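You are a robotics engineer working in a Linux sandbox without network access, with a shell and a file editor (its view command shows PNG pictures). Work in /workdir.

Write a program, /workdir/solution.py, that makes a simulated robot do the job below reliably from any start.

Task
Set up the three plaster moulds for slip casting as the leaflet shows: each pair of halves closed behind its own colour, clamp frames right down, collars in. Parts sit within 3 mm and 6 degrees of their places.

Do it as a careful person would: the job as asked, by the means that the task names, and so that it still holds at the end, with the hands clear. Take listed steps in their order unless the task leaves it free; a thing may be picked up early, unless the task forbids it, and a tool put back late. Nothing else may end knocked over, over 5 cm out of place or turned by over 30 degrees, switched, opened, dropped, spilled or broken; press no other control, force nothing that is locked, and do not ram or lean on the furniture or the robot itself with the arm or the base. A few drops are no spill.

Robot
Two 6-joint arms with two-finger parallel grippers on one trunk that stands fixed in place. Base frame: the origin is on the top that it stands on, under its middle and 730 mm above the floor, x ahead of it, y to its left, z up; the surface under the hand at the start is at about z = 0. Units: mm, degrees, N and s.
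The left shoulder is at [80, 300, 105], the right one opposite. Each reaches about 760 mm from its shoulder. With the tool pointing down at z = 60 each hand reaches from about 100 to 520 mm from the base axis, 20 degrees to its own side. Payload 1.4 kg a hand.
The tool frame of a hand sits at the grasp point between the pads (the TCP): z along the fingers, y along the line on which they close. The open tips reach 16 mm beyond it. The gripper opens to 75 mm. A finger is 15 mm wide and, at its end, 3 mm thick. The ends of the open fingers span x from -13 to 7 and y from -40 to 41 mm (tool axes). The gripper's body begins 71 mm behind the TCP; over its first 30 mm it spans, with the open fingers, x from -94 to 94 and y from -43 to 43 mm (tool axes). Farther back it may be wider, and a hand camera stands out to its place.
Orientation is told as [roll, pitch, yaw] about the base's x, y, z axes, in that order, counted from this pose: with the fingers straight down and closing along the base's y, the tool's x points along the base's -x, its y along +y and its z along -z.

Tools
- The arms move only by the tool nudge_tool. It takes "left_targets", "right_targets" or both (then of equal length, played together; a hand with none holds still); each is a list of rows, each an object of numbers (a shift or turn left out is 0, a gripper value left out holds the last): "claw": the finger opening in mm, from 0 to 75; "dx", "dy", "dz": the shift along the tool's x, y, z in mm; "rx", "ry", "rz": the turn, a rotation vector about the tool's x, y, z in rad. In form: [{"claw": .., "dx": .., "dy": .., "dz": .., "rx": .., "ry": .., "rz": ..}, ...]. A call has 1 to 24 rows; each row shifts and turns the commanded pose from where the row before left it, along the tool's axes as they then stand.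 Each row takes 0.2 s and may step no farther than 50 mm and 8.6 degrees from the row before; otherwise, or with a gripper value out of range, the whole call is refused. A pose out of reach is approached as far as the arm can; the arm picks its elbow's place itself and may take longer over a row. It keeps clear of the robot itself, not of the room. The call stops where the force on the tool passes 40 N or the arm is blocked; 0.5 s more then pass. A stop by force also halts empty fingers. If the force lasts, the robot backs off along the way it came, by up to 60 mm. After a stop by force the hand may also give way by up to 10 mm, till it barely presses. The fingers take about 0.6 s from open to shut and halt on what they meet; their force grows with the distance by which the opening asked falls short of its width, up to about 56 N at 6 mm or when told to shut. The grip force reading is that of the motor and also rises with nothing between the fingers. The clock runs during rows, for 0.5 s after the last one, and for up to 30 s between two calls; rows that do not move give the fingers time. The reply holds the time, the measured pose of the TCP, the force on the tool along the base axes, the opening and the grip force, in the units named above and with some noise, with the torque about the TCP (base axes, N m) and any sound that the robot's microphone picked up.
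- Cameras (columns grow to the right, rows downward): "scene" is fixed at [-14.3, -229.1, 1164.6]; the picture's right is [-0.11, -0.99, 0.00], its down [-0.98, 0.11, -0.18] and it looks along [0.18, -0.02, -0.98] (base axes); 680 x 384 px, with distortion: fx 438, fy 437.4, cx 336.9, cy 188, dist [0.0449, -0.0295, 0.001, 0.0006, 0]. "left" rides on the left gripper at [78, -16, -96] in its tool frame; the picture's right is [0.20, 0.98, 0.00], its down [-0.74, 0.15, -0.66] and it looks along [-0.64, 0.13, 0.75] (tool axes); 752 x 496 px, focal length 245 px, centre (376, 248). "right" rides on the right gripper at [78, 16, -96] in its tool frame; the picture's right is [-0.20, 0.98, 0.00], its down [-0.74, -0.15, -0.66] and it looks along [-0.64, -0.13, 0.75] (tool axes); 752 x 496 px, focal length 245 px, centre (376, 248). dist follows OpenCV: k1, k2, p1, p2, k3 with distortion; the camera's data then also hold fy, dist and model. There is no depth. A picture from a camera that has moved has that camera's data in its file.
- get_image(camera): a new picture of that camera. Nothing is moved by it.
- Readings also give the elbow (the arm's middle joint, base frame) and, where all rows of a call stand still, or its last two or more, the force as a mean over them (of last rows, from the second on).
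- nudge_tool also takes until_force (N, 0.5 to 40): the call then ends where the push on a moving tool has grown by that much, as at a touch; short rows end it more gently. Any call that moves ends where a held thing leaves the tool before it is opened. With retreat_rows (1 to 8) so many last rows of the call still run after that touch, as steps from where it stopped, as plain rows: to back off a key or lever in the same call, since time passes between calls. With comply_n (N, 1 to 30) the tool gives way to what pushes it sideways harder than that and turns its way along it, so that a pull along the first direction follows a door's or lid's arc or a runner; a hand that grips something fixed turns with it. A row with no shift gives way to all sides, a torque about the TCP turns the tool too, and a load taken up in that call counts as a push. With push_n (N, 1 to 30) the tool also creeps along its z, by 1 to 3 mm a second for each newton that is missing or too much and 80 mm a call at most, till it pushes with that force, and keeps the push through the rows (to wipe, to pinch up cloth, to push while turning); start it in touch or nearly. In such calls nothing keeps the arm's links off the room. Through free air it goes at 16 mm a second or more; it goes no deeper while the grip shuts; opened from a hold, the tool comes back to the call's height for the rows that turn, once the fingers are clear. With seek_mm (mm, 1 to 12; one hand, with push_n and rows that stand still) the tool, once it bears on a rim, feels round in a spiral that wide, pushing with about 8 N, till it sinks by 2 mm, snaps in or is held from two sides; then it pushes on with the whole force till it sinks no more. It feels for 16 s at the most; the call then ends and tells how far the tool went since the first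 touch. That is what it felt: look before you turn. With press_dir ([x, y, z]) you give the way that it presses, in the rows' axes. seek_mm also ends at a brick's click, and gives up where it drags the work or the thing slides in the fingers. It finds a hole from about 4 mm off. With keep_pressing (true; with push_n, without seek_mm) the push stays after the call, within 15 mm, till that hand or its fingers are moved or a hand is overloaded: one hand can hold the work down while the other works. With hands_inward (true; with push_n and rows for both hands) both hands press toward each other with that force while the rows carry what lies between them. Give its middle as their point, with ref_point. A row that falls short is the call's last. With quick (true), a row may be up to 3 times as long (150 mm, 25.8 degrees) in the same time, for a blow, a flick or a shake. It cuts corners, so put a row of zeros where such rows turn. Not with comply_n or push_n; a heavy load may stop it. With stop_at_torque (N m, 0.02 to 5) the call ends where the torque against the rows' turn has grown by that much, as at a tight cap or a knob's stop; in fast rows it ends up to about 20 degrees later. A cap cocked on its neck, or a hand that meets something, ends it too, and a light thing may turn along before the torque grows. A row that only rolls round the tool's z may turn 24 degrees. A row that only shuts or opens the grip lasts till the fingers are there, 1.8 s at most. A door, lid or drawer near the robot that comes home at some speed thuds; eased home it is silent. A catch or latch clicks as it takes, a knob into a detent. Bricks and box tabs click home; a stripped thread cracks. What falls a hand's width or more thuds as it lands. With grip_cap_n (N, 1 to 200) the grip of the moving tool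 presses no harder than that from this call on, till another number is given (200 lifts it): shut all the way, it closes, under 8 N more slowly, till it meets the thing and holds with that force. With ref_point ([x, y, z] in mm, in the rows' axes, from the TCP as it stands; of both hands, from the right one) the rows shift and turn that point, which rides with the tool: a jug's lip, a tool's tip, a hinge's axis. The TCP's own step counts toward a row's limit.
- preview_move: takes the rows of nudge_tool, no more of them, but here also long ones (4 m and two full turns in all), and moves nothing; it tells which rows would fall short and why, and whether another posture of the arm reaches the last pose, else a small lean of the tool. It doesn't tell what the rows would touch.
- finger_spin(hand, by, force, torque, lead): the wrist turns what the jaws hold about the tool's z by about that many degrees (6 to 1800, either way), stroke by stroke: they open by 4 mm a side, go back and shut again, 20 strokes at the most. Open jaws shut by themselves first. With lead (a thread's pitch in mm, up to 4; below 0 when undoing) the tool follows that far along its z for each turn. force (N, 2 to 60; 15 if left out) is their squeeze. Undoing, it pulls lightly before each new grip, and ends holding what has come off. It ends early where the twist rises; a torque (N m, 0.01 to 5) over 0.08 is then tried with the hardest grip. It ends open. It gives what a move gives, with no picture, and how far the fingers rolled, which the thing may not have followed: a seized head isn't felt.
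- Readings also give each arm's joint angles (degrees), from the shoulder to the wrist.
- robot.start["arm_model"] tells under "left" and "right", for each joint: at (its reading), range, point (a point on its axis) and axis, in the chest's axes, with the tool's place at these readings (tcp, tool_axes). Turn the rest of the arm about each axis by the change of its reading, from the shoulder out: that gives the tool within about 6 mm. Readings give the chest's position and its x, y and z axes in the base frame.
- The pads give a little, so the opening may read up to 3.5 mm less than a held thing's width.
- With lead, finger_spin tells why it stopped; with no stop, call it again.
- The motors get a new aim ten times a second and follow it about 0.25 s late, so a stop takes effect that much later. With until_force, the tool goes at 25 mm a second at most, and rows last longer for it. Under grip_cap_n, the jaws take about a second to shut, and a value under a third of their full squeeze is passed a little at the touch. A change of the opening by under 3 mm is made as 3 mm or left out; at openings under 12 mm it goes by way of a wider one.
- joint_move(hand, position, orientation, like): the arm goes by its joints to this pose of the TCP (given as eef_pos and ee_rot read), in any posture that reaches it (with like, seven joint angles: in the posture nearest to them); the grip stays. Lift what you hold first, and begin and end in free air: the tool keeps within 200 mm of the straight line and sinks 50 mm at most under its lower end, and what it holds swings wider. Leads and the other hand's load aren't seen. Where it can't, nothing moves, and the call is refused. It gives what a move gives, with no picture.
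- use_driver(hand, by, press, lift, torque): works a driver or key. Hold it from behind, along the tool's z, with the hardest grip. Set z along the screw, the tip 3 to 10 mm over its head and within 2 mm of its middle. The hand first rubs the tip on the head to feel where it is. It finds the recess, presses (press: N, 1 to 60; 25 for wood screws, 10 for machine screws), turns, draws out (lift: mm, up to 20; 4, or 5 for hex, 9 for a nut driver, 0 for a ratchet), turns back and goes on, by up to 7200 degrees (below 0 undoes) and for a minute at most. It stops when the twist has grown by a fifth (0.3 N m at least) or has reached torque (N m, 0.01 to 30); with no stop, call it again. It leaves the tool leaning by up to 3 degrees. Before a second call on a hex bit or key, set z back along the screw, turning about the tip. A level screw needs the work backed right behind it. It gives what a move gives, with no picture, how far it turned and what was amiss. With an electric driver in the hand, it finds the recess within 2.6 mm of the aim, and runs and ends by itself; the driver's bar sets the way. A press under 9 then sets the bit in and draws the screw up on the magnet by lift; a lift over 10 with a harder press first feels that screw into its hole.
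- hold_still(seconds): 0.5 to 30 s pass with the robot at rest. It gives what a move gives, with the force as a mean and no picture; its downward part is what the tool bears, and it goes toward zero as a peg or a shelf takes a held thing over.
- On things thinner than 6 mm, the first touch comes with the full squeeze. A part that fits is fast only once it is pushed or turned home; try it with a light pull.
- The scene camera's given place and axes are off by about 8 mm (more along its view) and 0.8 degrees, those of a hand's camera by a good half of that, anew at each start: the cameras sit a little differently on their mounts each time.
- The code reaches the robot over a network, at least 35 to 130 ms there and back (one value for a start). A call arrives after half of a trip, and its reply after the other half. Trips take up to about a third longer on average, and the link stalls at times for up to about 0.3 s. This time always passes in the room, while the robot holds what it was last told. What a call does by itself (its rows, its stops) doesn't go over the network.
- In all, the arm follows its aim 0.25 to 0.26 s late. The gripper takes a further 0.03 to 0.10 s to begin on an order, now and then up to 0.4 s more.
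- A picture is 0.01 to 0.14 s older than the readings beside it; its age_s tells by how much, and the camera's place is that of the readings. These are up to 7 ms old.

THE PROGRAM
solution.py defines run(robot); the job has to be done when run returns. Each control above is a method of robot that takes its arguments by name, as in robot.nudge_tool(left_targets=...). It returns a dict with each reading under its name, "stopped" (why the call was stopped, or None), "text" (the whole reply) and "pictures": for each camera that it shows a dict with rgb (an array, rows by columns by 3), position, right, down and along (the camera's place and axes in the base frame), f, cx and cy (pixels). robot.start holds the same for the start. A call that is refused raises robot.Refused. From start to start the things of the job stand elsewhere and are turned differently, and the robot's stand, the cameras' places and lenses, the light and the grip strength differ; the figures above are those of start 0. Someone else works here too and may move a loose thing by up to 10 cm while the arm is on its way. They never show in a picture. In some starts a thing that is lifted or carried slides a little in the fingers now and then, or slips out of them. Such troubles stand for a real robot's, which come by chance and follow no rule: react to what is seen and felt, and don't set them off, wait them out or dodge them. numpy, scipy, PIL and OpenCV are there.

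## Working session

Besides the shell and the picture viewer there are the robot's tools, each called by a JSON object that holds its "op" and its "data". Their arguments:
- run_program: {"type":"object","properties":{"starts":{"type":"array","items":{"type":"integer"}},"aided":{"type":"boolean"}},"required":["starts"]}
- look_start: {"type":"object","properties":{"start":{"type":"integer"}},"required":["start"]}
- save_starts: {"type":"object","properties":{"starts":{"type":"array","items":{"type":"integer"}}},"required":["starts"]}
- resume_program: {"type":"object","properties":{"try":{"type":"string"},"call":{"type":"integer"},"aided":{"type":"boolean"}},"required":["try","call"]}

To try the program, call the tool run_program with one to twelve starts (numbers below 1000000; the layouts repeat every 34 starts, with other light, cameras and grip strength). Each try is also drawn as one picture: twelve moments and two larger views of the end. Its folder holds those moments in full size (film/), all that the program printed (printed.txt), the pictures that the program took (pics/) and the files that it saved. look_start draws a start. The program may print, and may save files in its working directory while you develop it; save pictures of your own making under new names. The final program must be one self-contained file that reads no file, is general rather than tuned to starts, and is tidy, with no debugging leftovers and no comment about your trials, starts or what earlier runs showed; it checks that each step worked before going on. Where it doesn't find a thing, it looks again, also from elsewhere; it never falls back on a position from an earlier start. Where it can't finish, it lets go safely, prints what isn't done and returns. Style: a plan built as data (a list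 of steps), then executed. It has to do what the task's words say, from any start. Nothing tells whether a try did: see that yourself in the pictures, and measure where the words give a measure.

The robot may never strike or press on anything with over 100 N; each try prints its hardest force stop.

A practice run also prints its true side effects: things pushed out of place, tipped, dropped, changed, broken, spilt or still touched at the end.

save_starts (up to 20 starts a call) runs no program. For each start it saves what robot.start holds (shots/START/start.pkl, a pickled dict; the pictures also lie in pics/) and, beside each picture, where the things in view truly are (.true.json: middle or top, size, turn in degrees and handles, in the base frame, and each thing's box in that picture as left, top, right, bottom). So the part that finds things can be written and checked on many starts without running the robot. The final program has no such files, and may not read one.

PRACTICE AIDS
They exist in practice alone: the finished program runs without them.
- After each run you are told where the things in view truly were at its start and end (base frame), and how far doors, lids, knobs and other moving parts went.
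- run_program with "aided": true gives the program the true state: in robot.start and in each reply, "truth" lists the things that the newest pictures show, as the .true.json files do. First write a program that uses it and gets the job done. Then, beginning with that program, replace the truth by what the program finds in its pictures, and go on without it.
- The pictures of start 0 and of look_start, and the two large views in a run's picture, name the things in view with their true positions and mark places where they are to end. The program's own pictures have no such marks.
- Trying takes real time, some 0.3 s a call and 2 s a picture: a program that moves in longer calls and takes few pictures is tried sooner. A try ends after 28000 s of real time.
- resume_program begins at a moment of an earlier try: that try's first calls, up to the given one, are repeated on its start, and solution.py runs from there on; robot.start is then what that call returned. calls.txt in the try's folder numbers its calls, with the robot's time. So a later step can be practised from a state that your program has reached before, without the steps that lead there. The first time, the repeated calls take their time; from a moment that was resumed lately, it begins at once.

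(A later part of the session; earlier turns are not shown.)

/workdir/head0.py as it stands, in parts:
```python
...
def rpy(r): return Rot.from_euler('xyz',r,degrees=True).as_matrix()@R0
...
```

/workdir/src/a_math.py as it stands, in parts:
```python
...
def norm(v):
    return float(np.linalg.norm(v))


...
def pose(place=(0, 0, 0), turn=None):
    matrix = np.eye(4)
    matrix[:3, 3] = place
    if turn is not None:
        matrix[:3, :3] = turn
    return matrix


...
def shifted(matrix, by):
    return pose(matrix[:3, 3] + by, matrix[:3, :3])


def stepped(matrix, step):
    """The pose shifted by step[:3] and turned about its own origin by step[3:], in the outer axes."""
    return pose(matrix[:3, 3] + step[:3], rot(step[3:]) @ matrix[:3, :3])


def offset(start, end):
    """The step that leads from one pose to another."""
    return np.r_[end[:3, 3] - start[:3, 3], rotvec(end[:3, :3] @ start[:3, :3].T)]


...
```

```bash
cd /workdir && export OMP_NUM_THREADS=1 OPENBLAS_NUM_THREADS=1
cat > src/d_arm.py <<'EOF'


# ---------------------------------------------------------------- the arms

JOINTS = [0, 1, 3, 4, 5, 6]
ZERO = np.array([0, 0, 0, 0, 90, 0]) * DEG


def turns(axis, angles):
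    """Rotation matrices about one of the base axes, for an array of angles."""
    c, s = np.cos(angles), np.sin(angles)
    i, j = (axis + 1) % 3, (axis + 2) % 3
    matrices = np.zeros(np.shape(angles) + (3, 3))
    matrices[..., axis, axis] = 1
    matrices[..., i, i], matrices[..., j, j], matrices[..., j, i], matrices[..., i, j] = c, c, s, -s
    return matrices


class Linkage:
    """An arm's geometry. Its joints: swing, shoulder, elbow, wrist pitch, wrist tilt and roll."""

    def __init__(self, model, chest):
        points, axes = np.array(model["point"])[JOINTS] + chest, np.array(model["axis"])[JOINTS]
        tool = np.array(model["tool_axes"]).T
        mirror = np.sign(axes[0, 2])
        self.signs = np.array([mirror, 1, 1, 1, mirror, mirror])
        q = self.joints(model["at"])
        self.limits = np.sort((np.array(model["range"])[JOINTS].T * DEG - ZERO) * self.signs, axis=0)
        self.base = points[0] * (1, 1, 0)
        flat = (points - self.base) @ turns(2, q[0])
        self.shoulder = flat[1] * (1, 0, 1)
        pitches = turns(1, np.cumsum(q[1:4]))
        self.links = [(flat[i + 2] - flat[i + 1]) @ pitches[i] * keep
                      for i, keep in enumerate([(0, 0, 1), (1, 0, 1), (0, 0, 1)])]
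        wrist = self.base + turns(2, q[0]) @ (self.shoulder + sum(p @ link for p, link in zip(pitches, self.links)))
        self.tip = (np.array(model["tcp"]) + chest - wrist) @ tool * (1, 0, 1)

    def joints(self, reading):
        return (np.array(reading)[JOINTS] * DEG - ZERO) * self.signs

    def chain(self, q):
        """The shoulder, elbow and two wrist points, and the tool's pose; q may hold many postures."""
        swing = turns(2, q[..., 0])
        points = [self.base + swing @ self.shoulder]
        for i, link in enumerate(self.links):
            frame = swing @ turns(1, q[..., 1:i + 2].sum(-1))
            points.append(points[-1] + frame @ link)
        tool = np.zeros(q.shape[:-1] + (4, 4))
        tool[..., :3, :3] = frame @ turns(0, q[..., 4]) @ turns(2, q[..., 5])
        tool[..., :3, 3], tool[..., 3, 3] = points[-1] + tool[..., :3, :3] @ self.tip, 1
        return np.stack(points, -2), tool

    def tool(self, q):
        return self.chain(q)[1]

    def jacobian(self, q):
        """The tool's step for a turn of each joint."""
        points, tool = self.chain(q)
        swing = turns(2, q[0])
        axes = np.array([Z, swing[:, 1], swing[:, 1], swing[:, 1], swing @ turns(1, q[1:4].sum())[:, 0], tool[:3, 2]])
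        return np.vstack([np.cross(axes, tool[:3, 3] - np.vstack([self.base, points, points[-1]])).T, axes.T])

    def solve(self, tool):
        """The posture for a pose of the tool (or many); not a number where it is too far."""
        turn = tool[..., :3, :3]
        wrist = tool[..., :3, 3] - turn @ self.tip - self.base
        swing = np.arctan2(wrist[..., 1], wrist[..., 0])
        rest = turns(2, -swing) @ turn
        pitch = np.arctan2(rest[..., 0, 2], rest[..., 2, 2]) % (2 * math.pi)
        upper, fore, last = (norm(link) for link in self.links)
        out = np.hypot(wrist[..., 0], wrist[..., 1]) - last * np.sin(pitch) - self.shoulder[0]
        up = wrist[..., 2] - last * np.cos(pitch) - self.shoulder[2]
        with np.errstate(invalid="ignore"):
            bend = np.arccos((out ** 2 + up ** 2 - upper ** 2 - fore ** 2) / (2 * upper * fore))
        shoulder = np.arctan2(out, up) - np.arctan2(fore * np.sin(bend), upper + fore * np.cos(bend))
        elbow = bend - math.atan2(self.links[1][0], self.links[1][2])
        return np.stack([swing, shoulder, elbow, pitch - shoulder - elbow, np.arcsin(-rest[..., 1, 2].clip(-1, 1)),
                         np.arctan2(rest[..., 1, 0], rest[..., 1, 1])], -1)

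    def room(self, q):
        """How far a posture stays from the ends of the joints; below zero where it can't be taken."""
        return np.nan_to_num(np.minimum(q - self.limits[0], self.limits[1] - q).min(-1), nan=-1.0)
EOF
cat > t_lk.py <<'EOF'
exec(open('common.py').read())
for st in (9,23):
  L=json.load(open(f'runs/008_start{st}/log.json'))
  for h in HANDS:
    k=Linkage(L[0]['arm_model'][h],np.array([0,0,105.]));print(k.shoulder,k.links,k.tip)
    E=[];D=[]
    for e in L:
        if h+'_eef_pos' not in e: continue
        T=pose(e[h+'_eef_pos'],rpy(e[h+'_ee_rot']));q=k.joints(e[h+'_joint angles'])
        E.append(offset(k.tool(q),T));D.append(k.solve(T)-q)
    E=np.array(E);D=np.array(D)/DEG;print(E.mean(0)*[1,1,1,57,57,57],E.std(0)*[1,1,1,57,57,57],D.mean(0),D.std(0))
print(k.limits/DEG, np.abs(k.jacobian(q)-np.array([offset(k.tool(q),k.tool(q+1e-6*v))/1e-6 for v in np.eye(6)]).T).max())
print(json.load(open('runs/008_start9/pics/003_right.json')))
EOF
python t_lk.py
```

```text
[ 20.  -0. 105.] [array([ -0.  ,   0.  , 264.08]), array([-60.01,  -0.  , 244.97]), array([-0.  ,  0.  , 74.04])] [ 43.99   0.   166.3 ]
[ 0.02 -0.06  0.06 -0.   -0.01  0.04] [0.16 0.17 0.17 0.02 0.03 0.07] [-0.   -0.01  0.   -0.    0.   -0.04] [0.03 0.03 0.03 0.04 0.02 0.06]
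[ 20.   0. 105.] [array([ -0.  ,   0.  , 264.05]), array([-59.99,  -0.  , 245.05]), array([-0.  ,  0.  , 74.01])] [ 44.11  -0.   166.26]
[ 0.    0.07 -0.07  0.01  0.01  0.01] [0.21 0.22 0.2  0.02 0.06 0.04] [ 0.01  0.01  0.   -0.01 -0.   -0.  ] [0.04 0.05 0.06 0.05 0.03 0.05]
[ 20.   0. 105.] [array([  0.  ,   0.  , 264.03]), array([-59.98,  -0.  , 244.93]), array([-0.  ,  0.  , 74.01])] [ 43.96   0.   166.27]
[ 0.12  0.04 -0.05  0.03 -0.01 -0.05] [0.16 0.14 0.19 0.05 0.04 0.06] [-0.01  0.02 -0.02 -0.01 -0.03  0.04] [0.03 0.03 0.04 0.03 0.05 0.05]
[ 20.   0. 105.] [array([ -0.  ,   0.  , 264.06]), array([-59.93,  -0.  , 245.02]), array([-0.  , -0.  , 73.98])] [ 44.02  -0.   166.31]
[ 0.03  0.02  0.03 -0.   -0.   -0.01] [0.18 0.2  0.19 0.04 0.05 0.05] [ 0.    0.01 -0.01  0.01  0.01  0.01] [0.04 0.05 0.06 0.06 0.04 0.05]
[[-148.  -88.    2.  -88.  -88. -118.]
 [ 173.  118.  175.   88.   88.  118.]] 0.00017002115691866493
{'position': [260.4, -265.6, 225.9], 'right': [0.1635, 0.9793, 0.1198], 'down': [0.2368, -0.1567, 0.9588], 'along': [0.9577, -0.1284, -0.2575], 'f': 244.6, 'cx': 376.0, 'cy': 248.0, 'age_s': 0.036}
```

```bash
cd /workdir && cat >> src/d_arm.py <<'EOF'


class Arm:
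    """Drives one arm by postures, and makes up for the friction that leaves each joint short of its aim."""

    def __init__(self, robot, hand):
        self.robot, self.hand = robot, hand
        self.linkage = Linkage(robot.start["arm_model"][hand], np.array(robot.start["chest position"]))
        self.q, self.lash, self.heading = None, np.zeros(6), np.zeros(6)
        self.read(robot.start)
        self.aim = self.q.copy()
        self.drag = np.array([[0, 0.5], [-0.2, 1.25], [0, 1.0], [-0.2, 0.55], [0, 0.8], [0, 0.6]]) * DEG
        self.doubt = np.array([np.diag([0.3, 0.3]) ** 2] * 6) * DEG ** 2

    def read(self, reply):
        self.opening, self.force, place, rpy, angles = (reply[f"{self.hand}_{name}"] for name in (
            "grip_width", "contact_force", "eef_pos", "ee_rot", "joint angles"))
        tool = pose(place, Rotation.from_euler("xyz", rpy, degrees=True).as_matrix() @ TOOL_DOWN)
        q = self.linkage.joints(angles)
        weights = np.array([1, 1, 1, 1 / DEG, 1 / DEG, 1 / DEG]) ** 2
        slopes = self.linkage.jacobian(q)
        q += np.linalg.solve(slopes.T * weights @ slopes + np.eye(6) / DEG ** 2,
                             slopes.T * weights @ offset(self.linkage.tool(q), tool))
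        if self.q is not None:
            self.lash = np.clip(self.lash + (q - self.q) / (0.5 * DEG), -1, 1)
        self.q = q

    def rows(self, path, stride):
        """The rows that lead through the postures; the slack is taken up before each leg."""
        aims, q = [self.aim], self.q
        for goal in path:
            moves = np.abs(goal - q) > 0.04 * DEG
            self.heading = np.where(moves, np.sign(goal - q), self.heading)
            lead = np.where(moves, self.drag[:, 0] + self.drag[:, 1] * self.heading, aims[-1] - q)
            if len(aims) == 1 and np.abs(q + lead - aims[-1]).max() > 0.4 * DEG:
                aims.append(q + 0.15 * (aims[-1] - q) + 0.85 * lead)
            start, end = aims[-1], np.clip(goal + lead, *(self.linkage.limits + [[0.2 * DEG], [-0.2 * DEG]]))
            count = 1
            while True:
                leg = np.linspace(start, end, count + 1)
                tools = self.linkage.tool(leg)
                steps = np.array([offset(a, b) for a, b in zip(tools, tools[1:])])
                excess = max(np.linalg.norm(steps[:, :3], axis=1).max() / stride,
                             np.linalg.norm(steps[:, 3:], axis=1).max() / (8.3 * DEG))
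                if excess <= 1:
                    break
                count = max(count + 1, math.ceil(count * excess))
            aims.extend(leg[1:])
            q = goal
        self.aim = aims[-1]
        tools = self.linkage.tool(np.array(aims))
        return [dict(zip(("dx", "dy", "dz", "rx", "ry", "rz"), map(float, offset(np.eye(4), inv(a) @ b))))
                for a, b in zip(tools, tools[1:])]

    def learn(self, before):
        """After a move in free air: updates each joint's bias and friction from how far it stayed behind."""
        travel = np.abs(self.q - before)
        for joint in range(6):
            self.doubt[joint] += np.diag([1, 0.2]) * DEG ** 2 * (0.001 + 0.05 * travel[1:4].sum())
            if travel[joint] > 0.25 * DEG and self.lash[joint] * self.heading[joint] > 0:
                slope = np.array([1, self.heading[joint]])
                gain = self.doubt[joint] @ slope / (slope @ self.doubt[joint] @ slope + (0.1 * DEG) ** 2)
                self.drag[joint] += gain * (self.aim[joint] - self.q[joint] - slope @ self.drag[joint])
                self.doubt[joint] -= np.outer(gain, slope @ self.doubt[joint])


def drive(paths, stride=45, claw=None, rest=0, free=True, **options):
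    """Plays paths of postures, one for each arm given, at once; tells why the move was stopped, if it was."""
    before = {arm: arm.q for arm in paths}
    rows = {arm: arm.rows(path, stride) for arm, path in paths.items()}
    count = max(1, max(map(len, rows.values())) + rest)
    for own in rows.values():
        own.extend({} for _ in range(count - len(own)))
        if claw is not None:
            own[0]["claw"] = float(claw)
    robot = next(iter(paths)).robot
    for first in range(0, count, 24):
        reply = robot.nudge_tool(**{f"{arm.hand}_targets": own[first:first + 24] for arm, own in rows.items()},
                                 **options)
        if reply["stopped"]:
            break
    for arm in paths:
        arm.read(reply)
        if free and not reply["stopped"]:
            arm.learn(before[arm])
    return reply["stopped"]
EOF
cat > build.py <<'EOF'
import sys,glob
# build.py [upto-letter] [extra files...] -> solution.py
up=sys.argv[1] if len(sys.argv)>1 else 'z'
s=''.join(open(f).read() for f in sorted(glob.glob('/workdir/src/*.py')) if f.split('/')[-1][0]<=up)
for f in sys.argv[2:]: s+='\n\n'+open(f).read()
open('/workdir/solution.py','w').write(s)
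EOF
cat > x_survey.py <<'EOF'
import pickle
def run(robot):
    arms=[Arm(robot,h) for h in HANDS];log=[];ctl=[]
    def post(arm,sw,r,z,lean,roll):
        side=1 if arm.hand=='left' else -1
        R=turns(2,side*sw*DEG)@turns(1,-lean*DEG)@TOOL_DOWN
        q=arm.linkage.solve(pose(arm.linkage.base+turns(2,side*sw*DEG)@[r,0,z],R));q[5]=side*roll*DEG
        return q
    def pics():
        for a in arms:
            robot.get_image(camera=a.hand);log.append(dict(hand=a.hand,q=a.q.copy(),lash=a.lash.copy(),opening=a.opening))
    drive({a:[a.linkage.solve(shifted(a.linkage.tool(a.q),[0,0,0]))*[1,0,0,0,0,1]+post(a,0,300,205,14,0)*[0,1,1,1,1,0]] for a in arms})
    for v in [(0,300,205,14,0),(0,170,200,14,0),(45,170,200,14,0),(90,170,200,14,0),(45,260,205,14,-60),(20,260,205,14,70),(-30,260,205,14,60),(-45,170,200,14,0),(-90,170,200,14,0),(-50,240,205,14,-80)]:
        s=drive({a:[post(a,*v)] for a in arms},rest=1)
        if s: print(v,s)
        pics()
    rng=np.random.default_rng(1)
    drive({a:[post(a,-20,300,170,10,20)] for a in arms})
    def go(T,tag,wrist=False):
        P={}
        for a in arms:
            g=a.linkage.solve(T[a])
            if wrist:
                J=a.linkage.jacobian(a.q);e=offset(a.linkage.tool(a.q),T[a]);g=a.q.copy();g[3:]+=np.linalg.solve(J[[0,1,5],3:],e[[0,1,5]])
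            P[a]=[g]
        b={a:a.q for a in arms};drive(P)
        for a in arms: ctl.append(dict(tag=tag,hand=a.hand,e=offset(T[a],a.linkage.tool(a.q)),dq=a.q-P[a][0],want=P[a][0]-b[a],lag=a.aim-a.q,drag=a.drag.copy()))
    for k in range(8):
        T={a:stepped(a.linkage.tool(post(a,-20,300,160,10,20)),rng.normal(size=6)*[20,20,3,.03,.03,.2]) for a in arms}
        go({a:shifted(T[a],[0,0,15]) for a in arms},'far');go(T,'down')
        T={a:stepped(T[a],rng.normal(size=6)*[2,2,1,.01,.01,.02]) for a in arms};go(T,'corr')
        go(T,'fine%d'%(k%2),k%2);go(T,'finer%d'%(k%2),k%2)
        T={a:shifted(a.linkage.tool(a.q),[0,0,-3]) for a in arms};go(T,'ins3')
        T={a:shifted(T[a],[0,0,-6]) for a in arms};go(T,'ins9')
    pickle.dump(dict(log=log,ctl=ctl,start={k:v for k,v in robot.start.items() if k!='pictures'}),open('log.pkl','wb'))
EOF
python build.py d x_survey.py; cat > t0.py <<'EOF'
exec(open('solution.py').read())
s=pickle.load(open('shots/0/start.pkl','rb'))
class R:
    start=s
    def nudge_tool(self,**k):
        print({a:len(b) for a,b in k.items()},end=' ');return s
    def get_image(self,camera): pass
import builtins
a=Arm(R(),'left')
for r,z,l in [(300,205,14),(170,200,14),(260,205,14),(300,175,10)]:
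    print(np.degrees(a.linkage.solve(pose(a.linkage.base+[r,0,z],turns(1,-l*DEG)@TOOL_DOWN))))
import glob
for f in sorted(glob.glob('shots/*/start.pkl')):
    t=pickle.load(open(f,'rb'))
    if abs(t['left_eef_pos'][0]-398)>10 or abs(t['right_eef_pos'][0]-398)>10: print(f,t['left_eef_pos'],t['left_ee_rot'],t['right_eef_pos'],t['right_ee_rot'])
EOF
python t0.py
```

```text
[ 0.          5.59281301 79.41899031 80.98819668 -0.          0.        ]
[  0.         -22.1130628  103.93470743  84.17835536  -0.
   0.        ]
[ 0.         -3.16093638 88.37779096 80.78314542 -0.          0.        ]
[ 0.          7.60328402 84.11675178 78.2799642  -0.          0.        ]
shots/15/start.pkl [223.1, 505.6, 113.2] [0.0, 0.9, 0.8] [397.7, -295.4, 122.1] [0.5, 1.3, -0.5]
shots/17/start.pkl [232.8, 499.3, 112.8] [0.2, 0.6, 0.8] [398.4, -294.3, 121.8] [0.6, 1.1, -0.3]
shots/18/start.pkl [273.2, 584.7, 96.9] [-0.1, 1.0, 1.0] [397.9, -294.7, 122.4] [0.6, 1.1, -0.4]
shots/29/start.pkl [250.6, 483.6, 121.8] [0.1, 0.9, 0.9] [397.7, -294.5, 115.1] [0.7, 0.7, -0.3]
shots/3/start.pkl [217.8, 509.7, 116.2] [0.1, 0.9, 0.6] [397.5, -294.9, 124.8] [0.5, 0.8, -0.2]
```

```bash
cd /workdir && sed -i 's/(45,260,205,14,-60),(20,260,205,14,70),(-30,260,205,14,60),/(45,280,205,14,0),(45,260,205,14,110),(-10,280,205,14,70),(-40,280,205,14,0),/; s/(-50,240,205,14,-80)/(-45,230,205,14,-110)/' x_survey.py && python build.py d x_survey.py && python -c "import solution"
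```

```text
(no output)
```

{"op": "run_program", "data": {"starts": [102,104,105,108,110,112,116,119,121,123,129,132]}}

```text
start 102: the program ran to its end; ended at 96 s after 91 calls; force stops 0; side effects: none; picture: runs/009_start102/film.png
truly, at the start (base frame, mm): casting bed middle [108.0, -158.0, 17.0], turned 169.0 degrees; mould foot middle [104.0, -34.0, 17.0], turned 43.0 degrees; short mould half middle [285.0, -539.0, 32.0], turned -91.0 degrees; clamp frame middle [184.0, -578.0, 17.0], turned -91.0 degrees; pouring collar middle [385.0, -131.0, 22.0], turned 4.0 degrees; mould foot middle [170.0, -659.0, 18.0], turned 78.0 degrees; tall mould half middle [192.0, -464.0, 44.0], turned -72.0 degrees; tall mould half middle [260.0, 139.0, 44.0], turned 10.0 degrees; clamp frame middle [386.0, -492.0, 17.0], turned -91.0 degrees; pouring collar middle [394.0, 23.0, 22.0], turned -91.0 degrees; mould foot middle [178.0, 159.0, 19.0], turned 15.0 degrees; medium mould half middle [308.0, -645.0, 38.0], turned 33.0 degrees; medium mould half middle [294.0, 43.0, 38.0], turned -91.0 degrees; clamp frame middle [384.0, -587.0, 17.0], turned -91.0 degrees; pouring collar middle [377.0, 111.0, 22.0], turned -68.0 degrees; mould parts board middle [290.0, -250.0, 5.0], turned -91.0 degrees
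truly, at the end (base frame, mm): casting bed middle [108.0, -158.0, 17.0], turned 169.0 degrees; mould foot middle [104.0, -34.0, 17.0], turned 43.0 degrees; short mould half middle [196.0, -37.0, 32.0], turned -105.0 degrees; short mould half middle [285.0, -539.0, 32.0], turned -91.0 degrees; clamp frame middle [184.0, -578.0, 17.0], turned -91.0 degrees; pouring collar middle [385.0, -131.0, 22.0], turned 4.0 degrees; mould foot middle [170.0, -659.0, 18.0], turned 78.0 degrees; tall mould half middle [192.0, -464.0, 44.0], turned -72.0 degrees; tall mould half middle [260.0, 139.0, 44.0], turned 10.0 degrees; clamp frame middle [386.0, -492.0, 17.0], turned -91.0 degrees; pouring collar middle [394.0, 23.0, 22.0], turned -91.0 degrees; mould foot middle [178.0, 159.0, 19.0], turned 15.0 degrees; medium mould half middle [308.0, -645.0, 38.0], turned 33.0 degrees; medium mould half middle [294.0, 43.0, 38.0], turned -91.0 degrees; clamp frame middle [384.0, -587.0, 17.0], turned -91.0 degrees; pouring collar middle [377.0, 111.0, 22.0], turned -68.0 degrees

start 104: the program ran to its end; ended at 94 s after 91 calls; force stops 0; side effects: none; picture: runs/009_start104/film.png
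truly, at the start (base frame, mm): casting bed middle [243.0, 45.0, 18.0], turned 6.0 degrees; mould foot middle [260.0, 215.0, 21.0], turned 141.0 degrees; short mould half middle [166.0, 159.0, 29.0], turned -57.0 degrees; short mould half middle [266.0, -266.0, 32.0], turned 169.0 degrees; clamp frame middle [249.0, -345.0, 17.0], turned -90.0 degrees; pouring collar middle [469.0, 107.0, 22.0], turned 59.0 degrees; mould foot middle [187.0, -245.0, 21.0], turned -116.0 degrees; tall mould half middle [150.0, -375.0, 39.0], turned 67.0 degrees; tall mould half middle [334.0, 425.0, 14.0], turned -113.0 degrees; clamp frame middle [464.0, -271.0, 17.0], turned 105.0 degrees; pouring collar middle [450.0, 259.0, 22.0], turned -90.0 degrees; mould foot middle [197.0, 329.0, 21.0], turned 147.0 degrees; medium mould half middle [285.0, -447.0, 29.0], turned -127.0 degrees; medium mould half middle [552.0, 382.0, 15.0], turned -164.0 degrees; clamp frame middle [449.0, -351.0, 17.0], turned -90.0 degrees; pouring collar middle [446.0, 345.0, 22.0], turned -156.0 degrees
truly, at the end (base frame, mm): casting bed middle [243.0, 45.0, 18.0], turned 6.0 degrees; mould foot middle [260.0, 215.0, 21.0], turned 141.0 degrees; short mould half middle [166.0, 159.0, 29.0], turned -57.0 degrees; short mould half middle [266.0, -266.0, 32.0], turned 169.0 degrees; clamp frame middle [249.0, -345.0, 17.0], turned -90.0 degrees; pouring collar middle [469.0, 107.0, 22.0], turned 59.0 degrees; mould foot middle [187.0, -245.0, 21.0], turned -116.0 degrees; tall mould half middle [150.0, -375.0, 39.0], turned 67.0 degrees; tall mould half middle [334.0, 425.0, 14.0], turned -113.0 degrees; clamp frame middle [464.0, -271.0, 17.0], turned 105.0 degrees; pouring collar middle [450.0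, 259.0, 22.0], turned -90.0 degrees; mould foot middle [197.0, 329.0, 21.0], turned 147.0 degrees; medium mould half middle [285.0, -447.0, 29.0], turned -127.0 degrees; medium mould half middle [552.0, 382.0, 15.0], turned -164.0 degrees; clamp frame middle [449.0, -351.0, 17.0], turned -90.0 degrees; pouring collar middle [446.0, 345.0, 22.0], turned -156.0 degrees

start 105: the program ran to its end; ended at 95 s after 91 calls; force stops 0; side effects: none; picture: runs/009_start105/film.png
truly, at the start (base frame, mm): casting bed middle [230.0, 183.0, 18.0], turned -89.0 degrees; mould foot middle [181.0, 403.0, 21.0], turned -30.0 degrees; short mould half middle [325.0, 418.0, 32.0], turned 91.0 degrees; short mould half middle [126.0, -189.0, 15.0], turned 46.0 degrees; clamp frame middle [233.0, -147.0, 17.0], turned -89.0 degrees; pouring collar middle [430.0, 360.0, 22.0], turned 128.0 degrees; mould foot middle [204.0, -18.0, 21.0], turned -178.0 degrees; tall mould half middle [294.0, -264.0, 15.0], turned 158.0 degrees; tall mould half middle [330.0, 543.0, 44.0], turned 68.0 degrees; clamp frame middle [432.0, -54.0, 17.0], turned -89.0 degrees; pouring collar middle [424.0, 461.0, 22.0], turned -89.0 degrees; mould foot middle [222.0, 587.0, 20.0], turned -172.0 degrees; medium mould half middle [349.0, -187.0, 38.0], turned -151.0 degrees; medium mould half middle [324.0, 478.0, 38.0], turned -89.0 degrees; clamp frame middle [433.0, -149.0, 17.0], turned -89.0 degrees; pouring collar middle [423.0, 536.0, 22.0], turned -89.0 degrees
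truly, at the end (base frame, mm): casting bed middle [230.0, 183.0, 18.0], turned -89.0 degrees; mould foot middle [181.0, 403.0, 21.0], turned -30.0 degrees; short mould half middle [325.0, 418.0, 32.0], turned 91.0 degrees; short mould half middle [126.0, -189.0, 15.0], turned 46.0 degrees; clamp frame middle [233.0, -147.0, 17.0], turned -89.0 degrees; pouring collar middle [430.0, 360.0, 22.0], turned 128.0 degrees; mould foot middle [204.0, -18.0, 21.0], turned -178.0 degrees; tall mould half middle [294.0, -264.0, 15.0], turned 158.0 degrees; tall mould half middle [330.0, 543.0, 44.0], turned 68.0 degrees; clamp frame middle [432.0, -54.0, 17.0], turned -89.0 degrees; pouring collar middle [424.0, 461.0, 22.0], turned -89.0 degrees; mould foot middle [222.0, 587.0, 20.0], turned -172.0 degrees; medium mould half middle [349.0, -187.0, 38.0], turned -151.0 degrees; medium mould half middle [324.0, 478.0, 38.0], turned -89.0 degrees; clamp frame middle [433.0, -149.0, 17.0], turned -89.0 degrees; pouring collar middle [423.0, 536.0, 22.0], turned -89.0 degrees

start 108: the program ran to its end; ended at 95 s after 91 calls; force stops 0; side effects: none; picture: runs/009_start108/film.png
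truly, at the start (base frame, mm): casting bed middle [276.0, -39.0, 18.0], turned -24.0 degrees; mould foot middle [54.0, 145.0, 12.0], turned -6.0 degrees; short mould half middle [355.0, 234.0, 32.0], turned 90.0 degrees; short mould half middle [210.0, -427.0, 15.0], turned 84.0 degrees; clamp frame middle [255.0, -330.0, 17.0], turned -90.0 degrees; pouring collar middle [468.0, 119.0, 22.0], turned -32.0 degrees; mould foot middle [219.0, -220.0, 21.0], turned -16.0 degrees; tall mould half middle [363.0, -449.0, 35.0], turned 57.0 degrees; tall mould half middle [355.0, 351.0, 44.0], turned -90.0 degrees; clamp frame middle [455.0, -240.0, 17.0], turned -90.0 degrees; pouring collar middle [455.0, 275.0, 22.0], turned -90.0 degrees; mould foot middle [253.0, 408.0, 19.0], turned 97.0 degrees; medium mould half middle [363.0, -297.0, 38.0], turned 77.0 degrees; medium mould half middle [355.0, 293.0, 38.0], turned -90.0 degrees; clamp frame middle [455.0, -335.0, 17.0], turned -90.0 degrees; pouring collar middle [466.0, 343.0, 22.0], turned 28.0 degrees
truly, at the end (base frame, mm): casting bed middle [276.0, -39.0, 18.0], turned -24.0 degrees; mould foot middle [54.0, 145.0, 12.0], turned -6.0 degrees; short mould half middle [355.0, 234.0, 32.0], turned 90.0 degrees; short mould half middle [210.0, -427.0, 15.0], turned 84.0 degrees; clamp frame middle [255.0, -330.0, 17.0], turned -90.0 degrees; pouring collar middle [468.0, 119.0, 22.0], turned -32.0 degrees; mould foot middle [219.0, -220.0, 21.0], turned -16.0 degrees; tall mould half middle [363.0, -449.0, 35.0], turned 57.0 degrees; tall mould half middle [355.0, 351.0, 44.0], turned -90.0 degrees; clamp frame middle [455.0, -240.0, 17.0], turned -90.0 degrees; pouring collar middle [455.0, 275.0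, 22.0], turned -90.0 degrees; mould foot middle [253.0, 408.0, 19.0], turned 97.0 degrees; medium mould half middle [363.0, -297.0, 38.0], turned 77.0 degrees; medium mould half middle [355.0, 293.0, 38.0], turned -90.0 degrees; clamp frame middle [455.0, -335.0, 17.0], turned -90.0 degrees; pouring collar middle [466.0, 343.0, 22.0], turned 28.0 degrees

start 110: the program ran to its end; ended at 91 s after 91 calls; force stops 0; side effects: none; picture: runs/009_start110/film.png
truly, at the start (base frame, mm): casting bed middle [230.0, 2.0, 18.0], turned 171.0 degrees; mould foot middle [-9.0, 137.0, 12.0], turned 5.0 degrees; short mould half middle [227.0, 255.0, 32.0], turned 153.0 degrees; clamp frame middle [205.0, -280.0, 17.0], turned -90.0 degrees; pouring collar middle [419.0, 153.0, 22.0], turned -34.0 degrees; mould foot middle [205.0, -138.0, 21.0], turned 117.0 degrees; tall mould half middle [305.0, -176.0, 44.0], turned 90.0 degrees; tall mould half middle [305.0, 401.0, 44.0], turned -90.0 degrees; clamp frame middle [405.0, -190.0, 17.0], turned -90.0 degrees; pouring collar middle [420.0, 327.0, 22.0], turned 170.0 degrees; mould foot middle [120.0, 433.0, 17.0], turned -137.0 degrees; medium mould half middle [305.0, -256.0, 38.0], turned -134.0 degrees; medium mould half middle [305.0, 343.0, 38.0], turned -90.0 degrees; clamp frame middle [427.0, -289.0, 17.0], turned -143.0 degrees; pouring collar middle [405.0, 400.0, 22.0], turned -90.0 degrees; mould parts board middle [305.0, 50.0, 5.0], turned -90.0 degrees
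truly, at the end (base frame, mm): casting bed middle [230.0, 2.0, 18.0], turned 171.0 degrees; mould foot middle [-9.0, 137.0, 12.0], turned 5.0 degrees; short mould half middle [227.0, 255.0, 32.0], turned 153.0 degrees; clamp frame middle [205.0, -280.0, 17.0], turned -90.0 degrees; pouring collar middle [419.0, 153.0, 22.0], turned -34.0 degrees; mould foot middle [205.0, -138.0, 21.0], turned 117.0 degrees; tall mould half middle [305.0, -176.0, 44.0], turned 90.0 degrees; tall mould half middle [305.0, 401.0, 44.0], turned -90.0 degrees; clamp frame middle [405.0, -190.0, 17.0], turned -90.0 degrees; pouring collar middle [420.0, 327.0, 22.0], turned 170.0 degrees; mould foot middle [120.0, 433.0, 17.0], turned -137.0 degrees; medium mould half middle [305.0, -256.0, 38.0], turned -134.0 degrees; medium mould half middle [305.0, 343.0, 38.0], turned -90.0 degrees; clamp frame middle [427.0, -289.0, 17.0], turned -143.0 degrees; pouring collar middle [405.0, 400.0, 22.0], turned -90.0 degrees; mould parts board middle [305.0, 50.0, 5.0], turned -90.0 degrees

start 112: the program ran to its end; ended at 93 s after 91 calls; force stops 0; side effects: none; picture: runs/009_start112/film.png
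truly, at the start (base frame, mm): casting bed middle [265.0, -51.0, 18.0], turned -161.0 degrees; mould foot middle [315.0, 235.0, 21.0], turned 89.0 degrees; short mould half middle [165.0, 151.0, 28.0], turned -130.0 degrees; short mould half middle [170.0, -376.0, 29.0], turned -126.0 degrees; clamp frame middle [255.0, -330.0, 17.0], turned -90.0 degrees; pouring collar middle [446.0, 157.0, 22.0], turned -60.0 degrees; mould foot middle [349.0, -443.0, 12.0], turned -66.0 degrees; tall mould half middle [230.0, -222.0, 44.0], turned -97.0 degrees; tall mould half middle [568.0, 343.0, 15.0], turned -157.0 degrees; clamp frame middle [455.0, -240.0, 17.0], turned -90.0 degrees; pouring collar middle [455.0, 275.0, 22.0], turned -90.0 degrees; mould foot middle [257.0, 388.0, 21.0], turned -130.0 degrees; medium mould half middle [372.0, -240.0, 38.0], turned 133.0 degrees; medium mould half middle [309.0, 302.0, 38.0], turned -89.0 degrees; clamp frame middle [455.0, -335.0, 17.0], turned -90.0 degrees; pouring collar middle [440.0, 384.0, 22.0], turned 147.0 degrees
truly, at the end (base frame, mm): casting bed middle [265.0, -51.0, 18.0], turned -161.0 degrees; mould foot middle [315.0, 235.0, 21.0], turned 89.0 degrees; short mould half middle [165.0, 151.0, 28.0], turned -130.0 degrees; short mould half middle [170.0, -376.0, 29.0], turned -126.0 degrees; clamp frame middle [255.0, -330.0, 17.0], turned -90.0 degrees; pouring collar middle [446.0, 157.0, 22.0], turned -60.0 degrees; mould foot middle [349.0, -443.0, 12.0], turned -66.0 degrees; tall mould half middle [230.0, -222.0, 44.0], turned -97.0 degrees; tall mould half middle [568.0, 343.0, 15.0], turned -157.0 degrees; clamp frame middle [455.0, -240.0, 17.0], turned -90.0 degrees; pouring collar middle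 [455.0, 275.0, 22.0], turned -90.0 degrees; mould foot middle [257.0, 388.0, 21.0], turned -130.0 degrees; medium mould half middle [372.0, -240.0, 38.0], turned 133.0 degrees; medium mould half middle [309.0, 302.0, 38.0], turned -89.0 degrees; clamp frame middle [455.0, -335.0, 17.0], turned -90.0 degrees; pouring collar middle [440.0, 384.0, 22.0], turned 147.0 degrees

start 116: the program ran to its end; ended at 90 s after 91 calls; force stops 0; side effects: none; picture: runs/009_start116/film.png
truly, at the start (base frame, mm): casting bed middle [192.0, -122.0, 18.0], turned 172.0 degrees; mould foot middle [175.0, 30.0, 18.0], turned -87.0 degrees; short mould half middle [269.0, 13.0, 32.0], turned 63.0 degrees; short mould half middle [330.0, -438.0, 32.0], turned -49.0 degrees; clamp frame middle [242.0, -521.0, 17.0], turned 24.0 degrees; pouring collar middle [442.0, -79.0, 22.0], turned -50.0 degrees; mould foot middle [176.0, -439.0, 18.0], turned -176.0 degrees; tall mould half middle [255.0, -652.0, 14.0], turned 120.0 degrees; tall mould half middle [355.0, 151.0, 44.0], turned -90.0 degrees; clamp frame middle [471.0, -463.0, 17.0], turned -177.0 degrees; pouring collar middle [448.0, 68.0, 22.0], turned -31.0 degrees; mould foot middle [167.0, 120.0, 17.0], turned 2.0 degrees; medium mould half middle [386.0, -610.0, 35.0], turned -119.0 degrees; medium mould half middle [355.0, 93.0, 38.0], turned -90.0 degrees; clamp frame middle [455.0, -535.0, 17.0], turned -90.0 degrees; pouring collar middle [455.0, 150.0, 22.0], turned -90.0 degrees
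truly, at the end (base frame, mm): casting bed middle [192.0, -122.0, 18.0], turned 172.0 degrees; mould foot middle [175.0, 30.0, 18.0], turned -87.0 degrees; short mould half middle [269.0, 13.0, 32.0], turned 63.0 degrees; short mould half middle [330.0, -438.0, 32.0], turned -49.0 degrees; clamp frame middle [242.0, -521.0, 17.0], turned 24.0 degrees; pouring collar middle [442.0, -79.0, 22.0], turned -50.0 degrees; mould foot middle [176.0, -439.0, 18.0], turned -176.0 degrees; tall mould half middle [255.0, -652.0, 14.0], turned 120.0 degrees; tall mould half middle [355.0, 151.0, 44.0], turned -90.0 degrees; clamp frame middle [471.0, -463.0, 17.0], turned -177.0 degrees; pouring collar middle [448.0, 68.0, 22.0], turned -31.0 degrees; mould foot middle [167.0, 120.0, 17.0], turned 2.0 degrees; medium mould half middle [386.0, -610.0, 35.0], turned -119.0 degrees; medium mould half middle [355.0, 93.0, 38.0], turned -90.0 degrees; clamp frame middle [455.0, -535.0, 17.0], turned -90.0 degrees; pouring collar middle [455.0, 150.0, 22.0], turned -90.0 degrees

start 119: the program ran to its end; ended at 92 s after 91 calls; force stops 0; side effects: none; picture: runs/009_start119/film.png
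truly, at the start (base frame, mm): casting bed middle [288.0, 185.0, 18.0], turned 49.0 degrees; mould foot middle [289.0, 395.0, 21.0], turned -129.0 degrees; short mould half middle [165.0, 422.0, 23.0], turned 177.0 degrees; short mould half middle [338.0, -40.0, 32.0], turned 48.0 degrees; clamp frame middle [251.0, -144.0, 17.0], turned 164.0 degrees; pouring collar middle [455.0, 400.0, 22.0], turned -90.0 degrees; mould foot middle [380.0, -271.0, 12.0], turned -179.0 degrees; tall mould half middle [98.0, -28.0, 35.0], turned 150.0 degrees; tall mould half middle [355.0, 551.0, 44.0], turned -90.0 degrees; clamp frame middle [455.0, -40.0, 17.0], turned -90.0 degrees; pouring collar middle [455.0, 475.0, 22.0], turned -90.0 degrees; mould foot middle [211.0, 607.0, 19.0], turned 4.0 degrees; medium mould half middle [355.0, 493.0, 38.0], turned -90.0 degrees; clamp frame middle [455.0, -135.0, 17.0], turned -90.0 degrees; pouring collar middle [464.0, 577.0, 22.0], turned -93.0 degrees; rust red t-shirt middle [307.0, -397.0, 44.0], its own corners (two of the hem, then the upper outer ends) [[213.0, -405.0, 3.0], [317.0, -379.0, 2.0], [226.0, -526.0, 12.0], [238.0, -338.0, 1.0]], the middle of its top edge [417.0, -429.0, 5.0], 12% lying open
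truly, at the end (base frame, mm): casting bed middle [288.0, 185.0, 18.0], turned 49.0 degrees; mould foot middle [289.0, 395.0, 21.0], turned -129.0 degrees; short mould half middle [165.0, 422.0, 23.0], turned 177.0 degrees; short mould half middle [338.0, -40.0, 32.0], turned 48.0 degrees; clamp frame middle [251.0, -144.0, 17.0], turned 164.0 degrees; pouring collar middle [455.0, 400.0, 22.0], turned -90.0 degrees; mould foot middle [380.0, -271.0, 12.0], turned -179.0 degrees; tall mould half middle [98.0, -28.0, 35.0], turned 150.0 degrees; tall mould half middle [355.0, 551.0, 44.0], turned -90.0 degrees; clamp frame middle [455.0, -40.0, 17.0], turned -90.0 degrees; pouring collar middle [455.0, 475.0, 22.0], turned -90.0 degrees; mould foot middle [211.0, 607.0, 19.0], turned 4.0 degrees; medium mould half middle [194.0, -250.0, 14.0], turned 99.0 degrees; medium mould half middle [355.0, 493.0, 38.0], turned -90.0 degrees; clamp frame middle [455.0, -135.0, 17.0], turned -90.0 degrees; pouring collar middle [464.0, 577.0, 22.0], turned -93.0 degrees

start 121: the program ran to its end; ended at 89 s after 91 calls; force stops 0; side effects: none; picture: runs/009_start121/film.png
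truly, at the start (base frame, mm): casting bed middle [236.0, 65.0, 18.0], turned 17.0 degrees; mould foot middle [235.0, 235.0, 21.0], turned 58.0 degrees; short mould half middle [355.0, 234.0, 32.0], turned 90.0 degrees; short mould half middle [344.0, -304.0, 32.0], turned 170.0 degrees; clamp frame middle [255.0, -330.0, 17.0], turned -90.0 degrees; pouring collar middle [455.0, 200.0, 22.0], turned -90.0 degrees; mould foot middle [264.0, -460.0, 12.0], turned -74.0 degrees; tall mould half middle [169.0, -345.0, 40.0], turned -135.0 degrees; tall mould half middle [378.0, 384.0, 44.0], turned -179.0 degrees; clamp frame middle [443.0, -223.0, 17.0], turned -3.0 degrees; pouring collar middle [455.0, 275.0, 22.0], turned -90.0 degrees; mould foot middle [174.0, 357.0, 17.0], turned -91.0 degrees; medium mould half middle [417.0, -448.0, 29.0], turned -46.0 degrees; medium mould half middle [560.0, 367.0, 14.0], turned -153.0 degrees; clamp frame middle [455.0, -335.0, 17.0], turned -90.0 degrees; pouring collar middle [455.0, 350.0, 22.0], turned -90.0 degrees
truly, at the end (base frame, mm): casting bed middle [236.0, 65.0, 18.0], turned 17.0 degrees; mould foot middle [235.0, 235.0, 21.0], turned 58.0 degrees; short mould half middle [355.0, 234.0, 32.0], turned 90.0 degrees; short mould half middle [344.0, -304.0, 32.0], turned 170.0 degrees; clamp frame middle [255.0, -330.0, 17.0], turned -90.0 degrees; pouring collar middle [455.0, 200.0, 22.0], turned -90.0 degrees; mould foot middle [264.0, -460.0, 12.0], turned -74.0 degrees; tall mould half middle [169.0, -345.0, 40.0], turned -135.0 degrees; tall mould half middle [378.0, 384.0, 44.0], turned -179.0 degrees; clamp frame middle [443.0, -223.0, 17.0], turned -3.0 degrees; pouring collar middle [455.0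, 275.0, 22.0], turned -90.0 degrees; mould foot middle [174.0, 357.0, 17.0], turned -91.0 degrees; medium mould half middle [417.0, -448.0, 29.0], turned -46.0 degrees; medium mould half middle [560.0, 367.0, 14.0], turned -153.0 degrees; clamp frame middle [455.0, -335.0, 17.0], turned -90.0 degrees; pouring collar middle [455.0, 350.0, 22.0], turned -90.0 degrees

start 123: the program ran to its end; ended at 93 s after 91 calls; force stops 0; side effects: none; picture: runs/009_start123/film.png
truly, at the start (base frame, mm): casting bed middle [269.0, 124.0, 18.0], turned 167.0 degrees; mould foot middle [148.0, 439.0, 18.0], turned 38.0 degrees; short mould half middle [226.0, 396.0, 32.0], turned 9.0 degrees; short mould half middle [402.0, -238.0, 23.0], turned -126.0 degrees; clamp frame middle [239.0, -132.0, 17.0], turned -89.0 degrees; pouring collar middle [431.0, 315.0, 22.0], turned -54.0 degrees; mould foot middle [139.0, -40.0, 16.0], turned 70.0 degrees; tall mould half middle [337.0, -28.0, 44.0], turned 91.0 degrees; tall mould half middle [330.0, 550.0, 44.0], turned -89.0 degrees; clamp frame middle [438.0, -40.0, 17.0], turned -89.0 degrees; pouring collar middle [437.0, 422.0, 22.0], turned -111.0 degrees; mould foot middle [237.0, 567.0, 21.0], turned -135.0 degrees; medium mould half middle [228.0, -235.0, 33.0], turned 32.0 degrees; medium mould half middle [330.0, 492.0, 38.0], turned -89.0 degrees; clamp frame middle [439.0, -135.0, 17.0], turned -89.0 degrees; pouring collar middle [430.0, 550.0, 22.0], turned -89.0 degrees
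truly, at the end (base frame, mm): casting bed middle [269.0, 124.0, 18.0], turned 167.0 degrees; mould foot middle [148.0, 439.0, 18.0], turned 38.0 degrees; short mould half middle [226.0, 396.0, 32.0], turned 9.0 degrees; short mould half middle [402.0, -238.0, 23.0], turned -126.0 degrees; clamp frame middle [239.0, -132.0, 17.0], turned -89.0 degrees; pouring collar middle [431.0, 315.0, 22.0], turned -54.0 degrees; mould foot middle [139.0, -40.0, 16.0], turned 70.0 degrees; tall mould half middle [337.0, -28.0, 44.0], turned 91.0 degrees; tall mould half middle [330.0, 550.0, 44.0], turned -89.0 degrees; clamp frame middle [438.0, -40.0, 17.0], turned -89.0 degrees; pouring collar middle [437.0, 422.0, 22.0], turned -111.0 degrees; mould foot middle [237.0, 567.0, 21.0], turned -135.0 degrees; medium mould half middle [228.0, -235.0, 33.0], turned 32.0 degrees; medium mould half middle [330.0, 492.0, 38.0], turned -89.0 degrees; clamp frame middle [439.0, -135.0, 17.0], turned -89.0 degrees; pouring collar middle [430.0, 550.0, 22.0], turned -89.0 degrees

start 129: the program ran to its end; ended at 94 s after 91 calls; force stops 0; side effects: none; picture: runs/009_start129/film.png
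truly, at the start (base frame, mm): casting bed middle [230.0, 102.0, 18.0], turned 92.0 degrees; mould foot middle [355.0, 322.0, 21.0], turned 59.0 degrees; short mould half middle [147.0, 307.0, 15.0], turned 43.0 degrees; short mould half middle [346.0, -231.0, 32.0], turned -112.0 degrees; clamp frame middle [255.0, -230.0, 17.0], turned -90.0 degrees; pouring collar middle [463.0, 187.0, 22.0], turned -29.0 degrees; mould foot middle [253.0, -313.0, 18.0], turned -64.0 degrees; tall mould half middle [355.0, -126.0, 44.0], turned 90.0 degrees; tall mould half middle [323.0, 475.0, 44.0], turned 24.0 degrees; clamp frame middle [455.0, -140.0, 17.0], turned -90.0 degrees; pouring collar middle [459.0, 365.0, 22.0], turned 169.0 degrees; mould foot middle [168.0, 453.0, 17.0], turned 103.0 degrees; medium mould half middle [168.0, -144.0, 34.0], turned -83.0 degrees; medium mould half middle [355.0, 393.0, 38.0], turned -90.0 degrees; clamp frame middle [437.0, -220.0, 17.0], turned 107.0 degrees; pouring collar middle [480.0, 452.0, 22.0], turned -128.0 degrees
truly, at the end (base frame, mm): casting bed middle [230.0, 102.0, 18.0], turned 92.0 degrees; mould foot middle [355.0, 322.0, 21.0], turned 59.0 degrees; short mould half middle [147.0, 307.0, 15.0], turned 43.0 degrees; short mould half middle [346.0, -231.0, 32.0], turned -112.0 degrees; clamp frame middle [255.0, -230.0, 17.0], turned -90.0 degrees; mould foot middle [253.0, -313.0, 18.0], turned -64.0 degrees; tall mould half middle [355.0, -126.0, 44.0], turned 90.0 degrees; tall mould half middle [323.0, 475.0, 44.0], turned 24.0 degrees; clamp frame middle [455.0, -140.0, 17.0], turned -90.0 degrees; pouring collar middle [459.0, 365.0, 22.0], turned 169.0 degrees; mould foot middle [168.0, 453.0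, 17.0], turned 103.0 degrees; medium mould half middle [168.0, -144.0, 34.0], turned -83.0 degrees; medium mould half middle [355.0, 393.0, 38.0], turned -90.0 degrees; clamp frame middle [437.0, -220.0, 17.0], turned 107.0 degrees; pouring collar middle [480.0, 452.0, 22.0], turned -128.0 degrees; mould parts board middle [355.0, 100.0, 5.0], turned -90.0 degrees

start 132: the program ran to its end; ended at 95 s after 91 calls; force stops 0; side effects: none; picture: runs/009_start132/film.png
truly, at the start (base frame, mm): casting bed middle [296.0, -153.0, 18.0], turned -180.0 degrees; mould foot middle [199.0, 6.0, 21.0], turned -124.0 degrees; short mould half middle [349.0, 18.0, 32.0], turned 90.0 degrees; short mould half middle [344.0, -437.0, 32.0], turned -22.0 degrees; clamp frame middle [250.0, -546.0, 17.0], turned -90.0 degrees; pouring collar middle [445.0, -59.0, 22.0], turned -51.0 degrees; mould foot middle [396.0, -643.0, 17.0], turned 116.0 degrees; tall mould half middle [253.0, -668.0, 15.0], turned 70.0 degrees; tall mould half middle [333.0, 172.0, 44.0], turned 44.0 degrees; clamp frame middle [450.0, -455.0, 17.0], turned -90.0 degrees; pouring collar middle [449.0, 60.0, 22.0], turned -90.0 degrees; mould foot middle [237.0, 144.0, 21.0], turned 36.0 degrees; medium mould half middle [94.0, -558.0, 29.0], turned -56.0 degrees; medium mould half middle [349.0, 78.0, 38.0], turned -90.0 degrees; clamp frame middle [450.0, -550.0, 17.0], turned -90.0 degrees; pouring collar middle [449.0, 135.0, 22.0], turned -90.0 degrees
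truly, at the end (base frame, mm): casting bed middle [296.0, -153.0, 18.0], turned -180.0 degrees; mould foot middle [199.0, 6.0, 21.0], turned -124.0 degrees; short mould half middle [349.0, 18.0, 32.0], turned 90.0 degrees; short mould half middle [344.0, -437.0, 32.0], turned -22.0 degrees; clamp frame middle [250.0, -546.0, 17.0], turned -90.0 degrees; pouring collar middle [445.0, -59.0, 22.0], turned -51.0 degrees; mould foot middle [396.0, -643.0, 17.0], turned 116.0 degrees; tall mould half middle [253.0, -668.0, 15.0], turned 70.0 degrees; tall mould half middle [333.0, 172.0, 44.0], turned 44.0 degrees; clamp frame middle [450.0, -455.0, 17.0], turned -90.0 degrees; pouring collar middle [449.0, 60.0, 22.0], turned -90.0 degrees; mould foot middle [237.0, 144.0, 21.0], turned 36.0 degrees; medium mould half middle [94.0, -558.0, 29.0], turned -56.0 degrees; medium mould half middle [349.0, 78.0, 38.0], turned -90.0 degrees; clamp frame middle [450.0, -550.0, 17.0], turned -90.0 degrees; pouring collar middle [449.0, 135.0, 22.0], turned -90.0 degrees
```

```bash
cd /workdir && export OMP_NUM_THREADS=1 OPENBLAS_NUM_THREADS=1
cat > t_ctl.py <<'EOF'
exec(open('common.py').read())
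C=[]
for r in sorted(glob.glob('runs/009*')):
    d=pickle.load(open(r+'/log.pkl','rb'));C+=d['ctl'];print(r[-3:],[ (c['drag'].T/DEG).round(2).tolist() for c in d['ctl'][-1:]])
for tag in ['far','down','corr','fine0','finer0','fine1','finer1','ins3','ins9']:
    E=np.array([c['e'] for c in C if c['tag']==tag]);Q=np.array([c['dq'] for c in C if c['tag']==tag])/DEG
    lat=np.hypot(E[:,0],E[:,1])
    print(tag.ljust(7),'lat',np.percentile(lat,[50,80,95]),'z',np.percentile(E[:,2],[5,50,95]),'yaw95 %.2f'%np.percentile(abs(E[:,5])/DEG,95),'dq rms',np.sqrt((Q**2).mean(0)))
for j in range(6):
    W=np.array([(c['want'][j],c['dq'][j]) for c in C if c['tag'] not in('far',)])/DEG;W=W*np.sign(W[:,:1])
    print(j,' '.join('%.2f+-%.2f'%(W[m,1].mean(),W[m,1].std()) if m.sum()>3 else '-' for a,b in[(.04,.1),(.1,.2),(.2,.4),(.4,.8),(.8,1.6),(1.6,9)] for m in[(W[:,0]>a)&(W[:,0]<b)]))
EOF
python t_ctl.py
```

```text
102 [[[0.12, -0.1, 0.12, 0.15, 0.02, 0.08], [0.39, 0.72, 0.4, 0.87, 0.72, 0.93]]]
104 [[[0.09, 0.33, 0.14, -0.05, -0.3, -0.08], [0.17, 0.8, 0.85, 0.9, 0.75, 0.81]]]
105 [[[0.01, 0.04, -0.28, 0.08, -0.14, 0.06], [0.29, 0.81, 0.79, 0.73, 0.64, 0.79]]]
108 [[[0.17, -0.4, 0.33, -0.16, 0.24, 0.15], [0.24, 0.78, 0.67, 0.75, 0.67, 0.92]]]
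110 [[[0.18, -0.1, 0.0, 0.03, 0.15, 0.17], [0.26, 0.79, 0.78, 0.91, 0.64, 0.72]]]
112 [[[0.17, 0.07, -0.2, -0.01, 0.04, 0.14], [0.25, 0.82, 0.91, 0.81, 0.63, 0.85]]]
116 [[[-0.02, 0.3, -0.01, -0.01, -0.01, -0.02], [0.36, 0.73, 0.92, 0.98, 0.68, 0.89]]]
119 [[[0.31, -0.11, 0.3, 0.04, 0.12, 0.22], [0.21, 0.62, 0.37, 0.81, 0.68, 0.81]]]
121 [[[-0.06, -0.01, -0.1, -0.04, -0.03, -0.14], [0.32, 0.86, 0.76, 0.84, 0.74, 0.74]]]
123 [[[-0.04, 0.16, -0.44, 0.38, 0.09, -0.03], [0.35, 0.86, 0.86, 0.99, 0.61, 0.86]]]
129 [[[0.29, -0.24, 0.19, 0.11, 0.09, 0.54], [0.17, 0.72, 0.68, 0.94, 0.65, 0.8]]]
132 [[[-0.07, -0.06, -0.07, -0.08, 0.2, 0.01], [0.2, 0.81, 0.86, 0.95, 0.67, 0.66]]]
far     lat [2.49 4.69 6.85] z [-2.74  0.57  2.94] yaw95 1.72 dq rms [0.23 0.45 0.41 0.69 0.75 1.1 ]
down    lat [2.24 3.01 3.73] z [-4.86 -1.74  1.06] yaw95 1.36 dq rms [0.12 0.43 0.33 0.6  0.27 0.84]
corr    lat [2.38 3.1  3.96] z [-3.88 -1.25  1.22] yaw95 0.72 dq rms [0.17 0.43 0.31 0.45 0.27 0.35]
fine0   lat [1.28 2.47 3.4 ] z [-3.88 -0.69  1.35] yaw95 0.69 dq rms [0.12 0.33 0.26 0.33 0.25 0.32]
finer0  lat [1.51 2.28 3.08] z [-3.39 -0.58  1.39] yaw95 0.67 dq rms [0.12 0.3  0.24 0.31 0.26 0.32]
fine1   lat [2.2  4.52 5.68] z [-3.79 -0.94  1.33] yaw95 0.48 dq rms [0.12 0.21 0.27 0.54 0.35 0.27]
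finer1  lat [0.92 1.74 2.55] z [-4.08 -1.11  1.55] yaw95 0.66 dq rms [0.06 0.1  0.14 0.27 0.32 0.33]
ins3    lat [1.13 1.69 2.29] z [-1.55  0.25  2.65] yaw95 0.38 dq rms [0.06 0.09 0.34 0.25 0.09 0.18]
ins9    lat [0.83 1.29 2.02] z [-2.49 -0.4   1.66] yaw95 0.57 dq rms [0.09 0.19 0.3  0.23 0.12 0.26]
0 0.06+-0.11 0.01+-0.12 -0.08+-0.13 -0.13+-0.16 -0.17+-0.23 -
1 -0.02+-0.09 -0.04+-0.14 -0.15+-0.19 -0.33+-0.30 -0.40+-0.38 -0.87+-0.61
2 0.10+-0.23 0.06+-0.23 -0.00+-0.20 -0.14+-0.30 -0.11+-0.32 0.01+-0.32
3 0.22+-0.29 0.20+-0.36 0.21+-0.35 0.14+-0.31 0.09+-0.28 -0.47+-0.34
4 0.11+-0.12 0.08+-0.15 0.04+-0.20 -0.13+-0.39 -0.31+-0.49 0.09+-0.25
5 0.20+-0.21 0.18+-0.26 0.16+-0.28 0.19+-0.35 0.63+-0.50 0.35+-0.61
```

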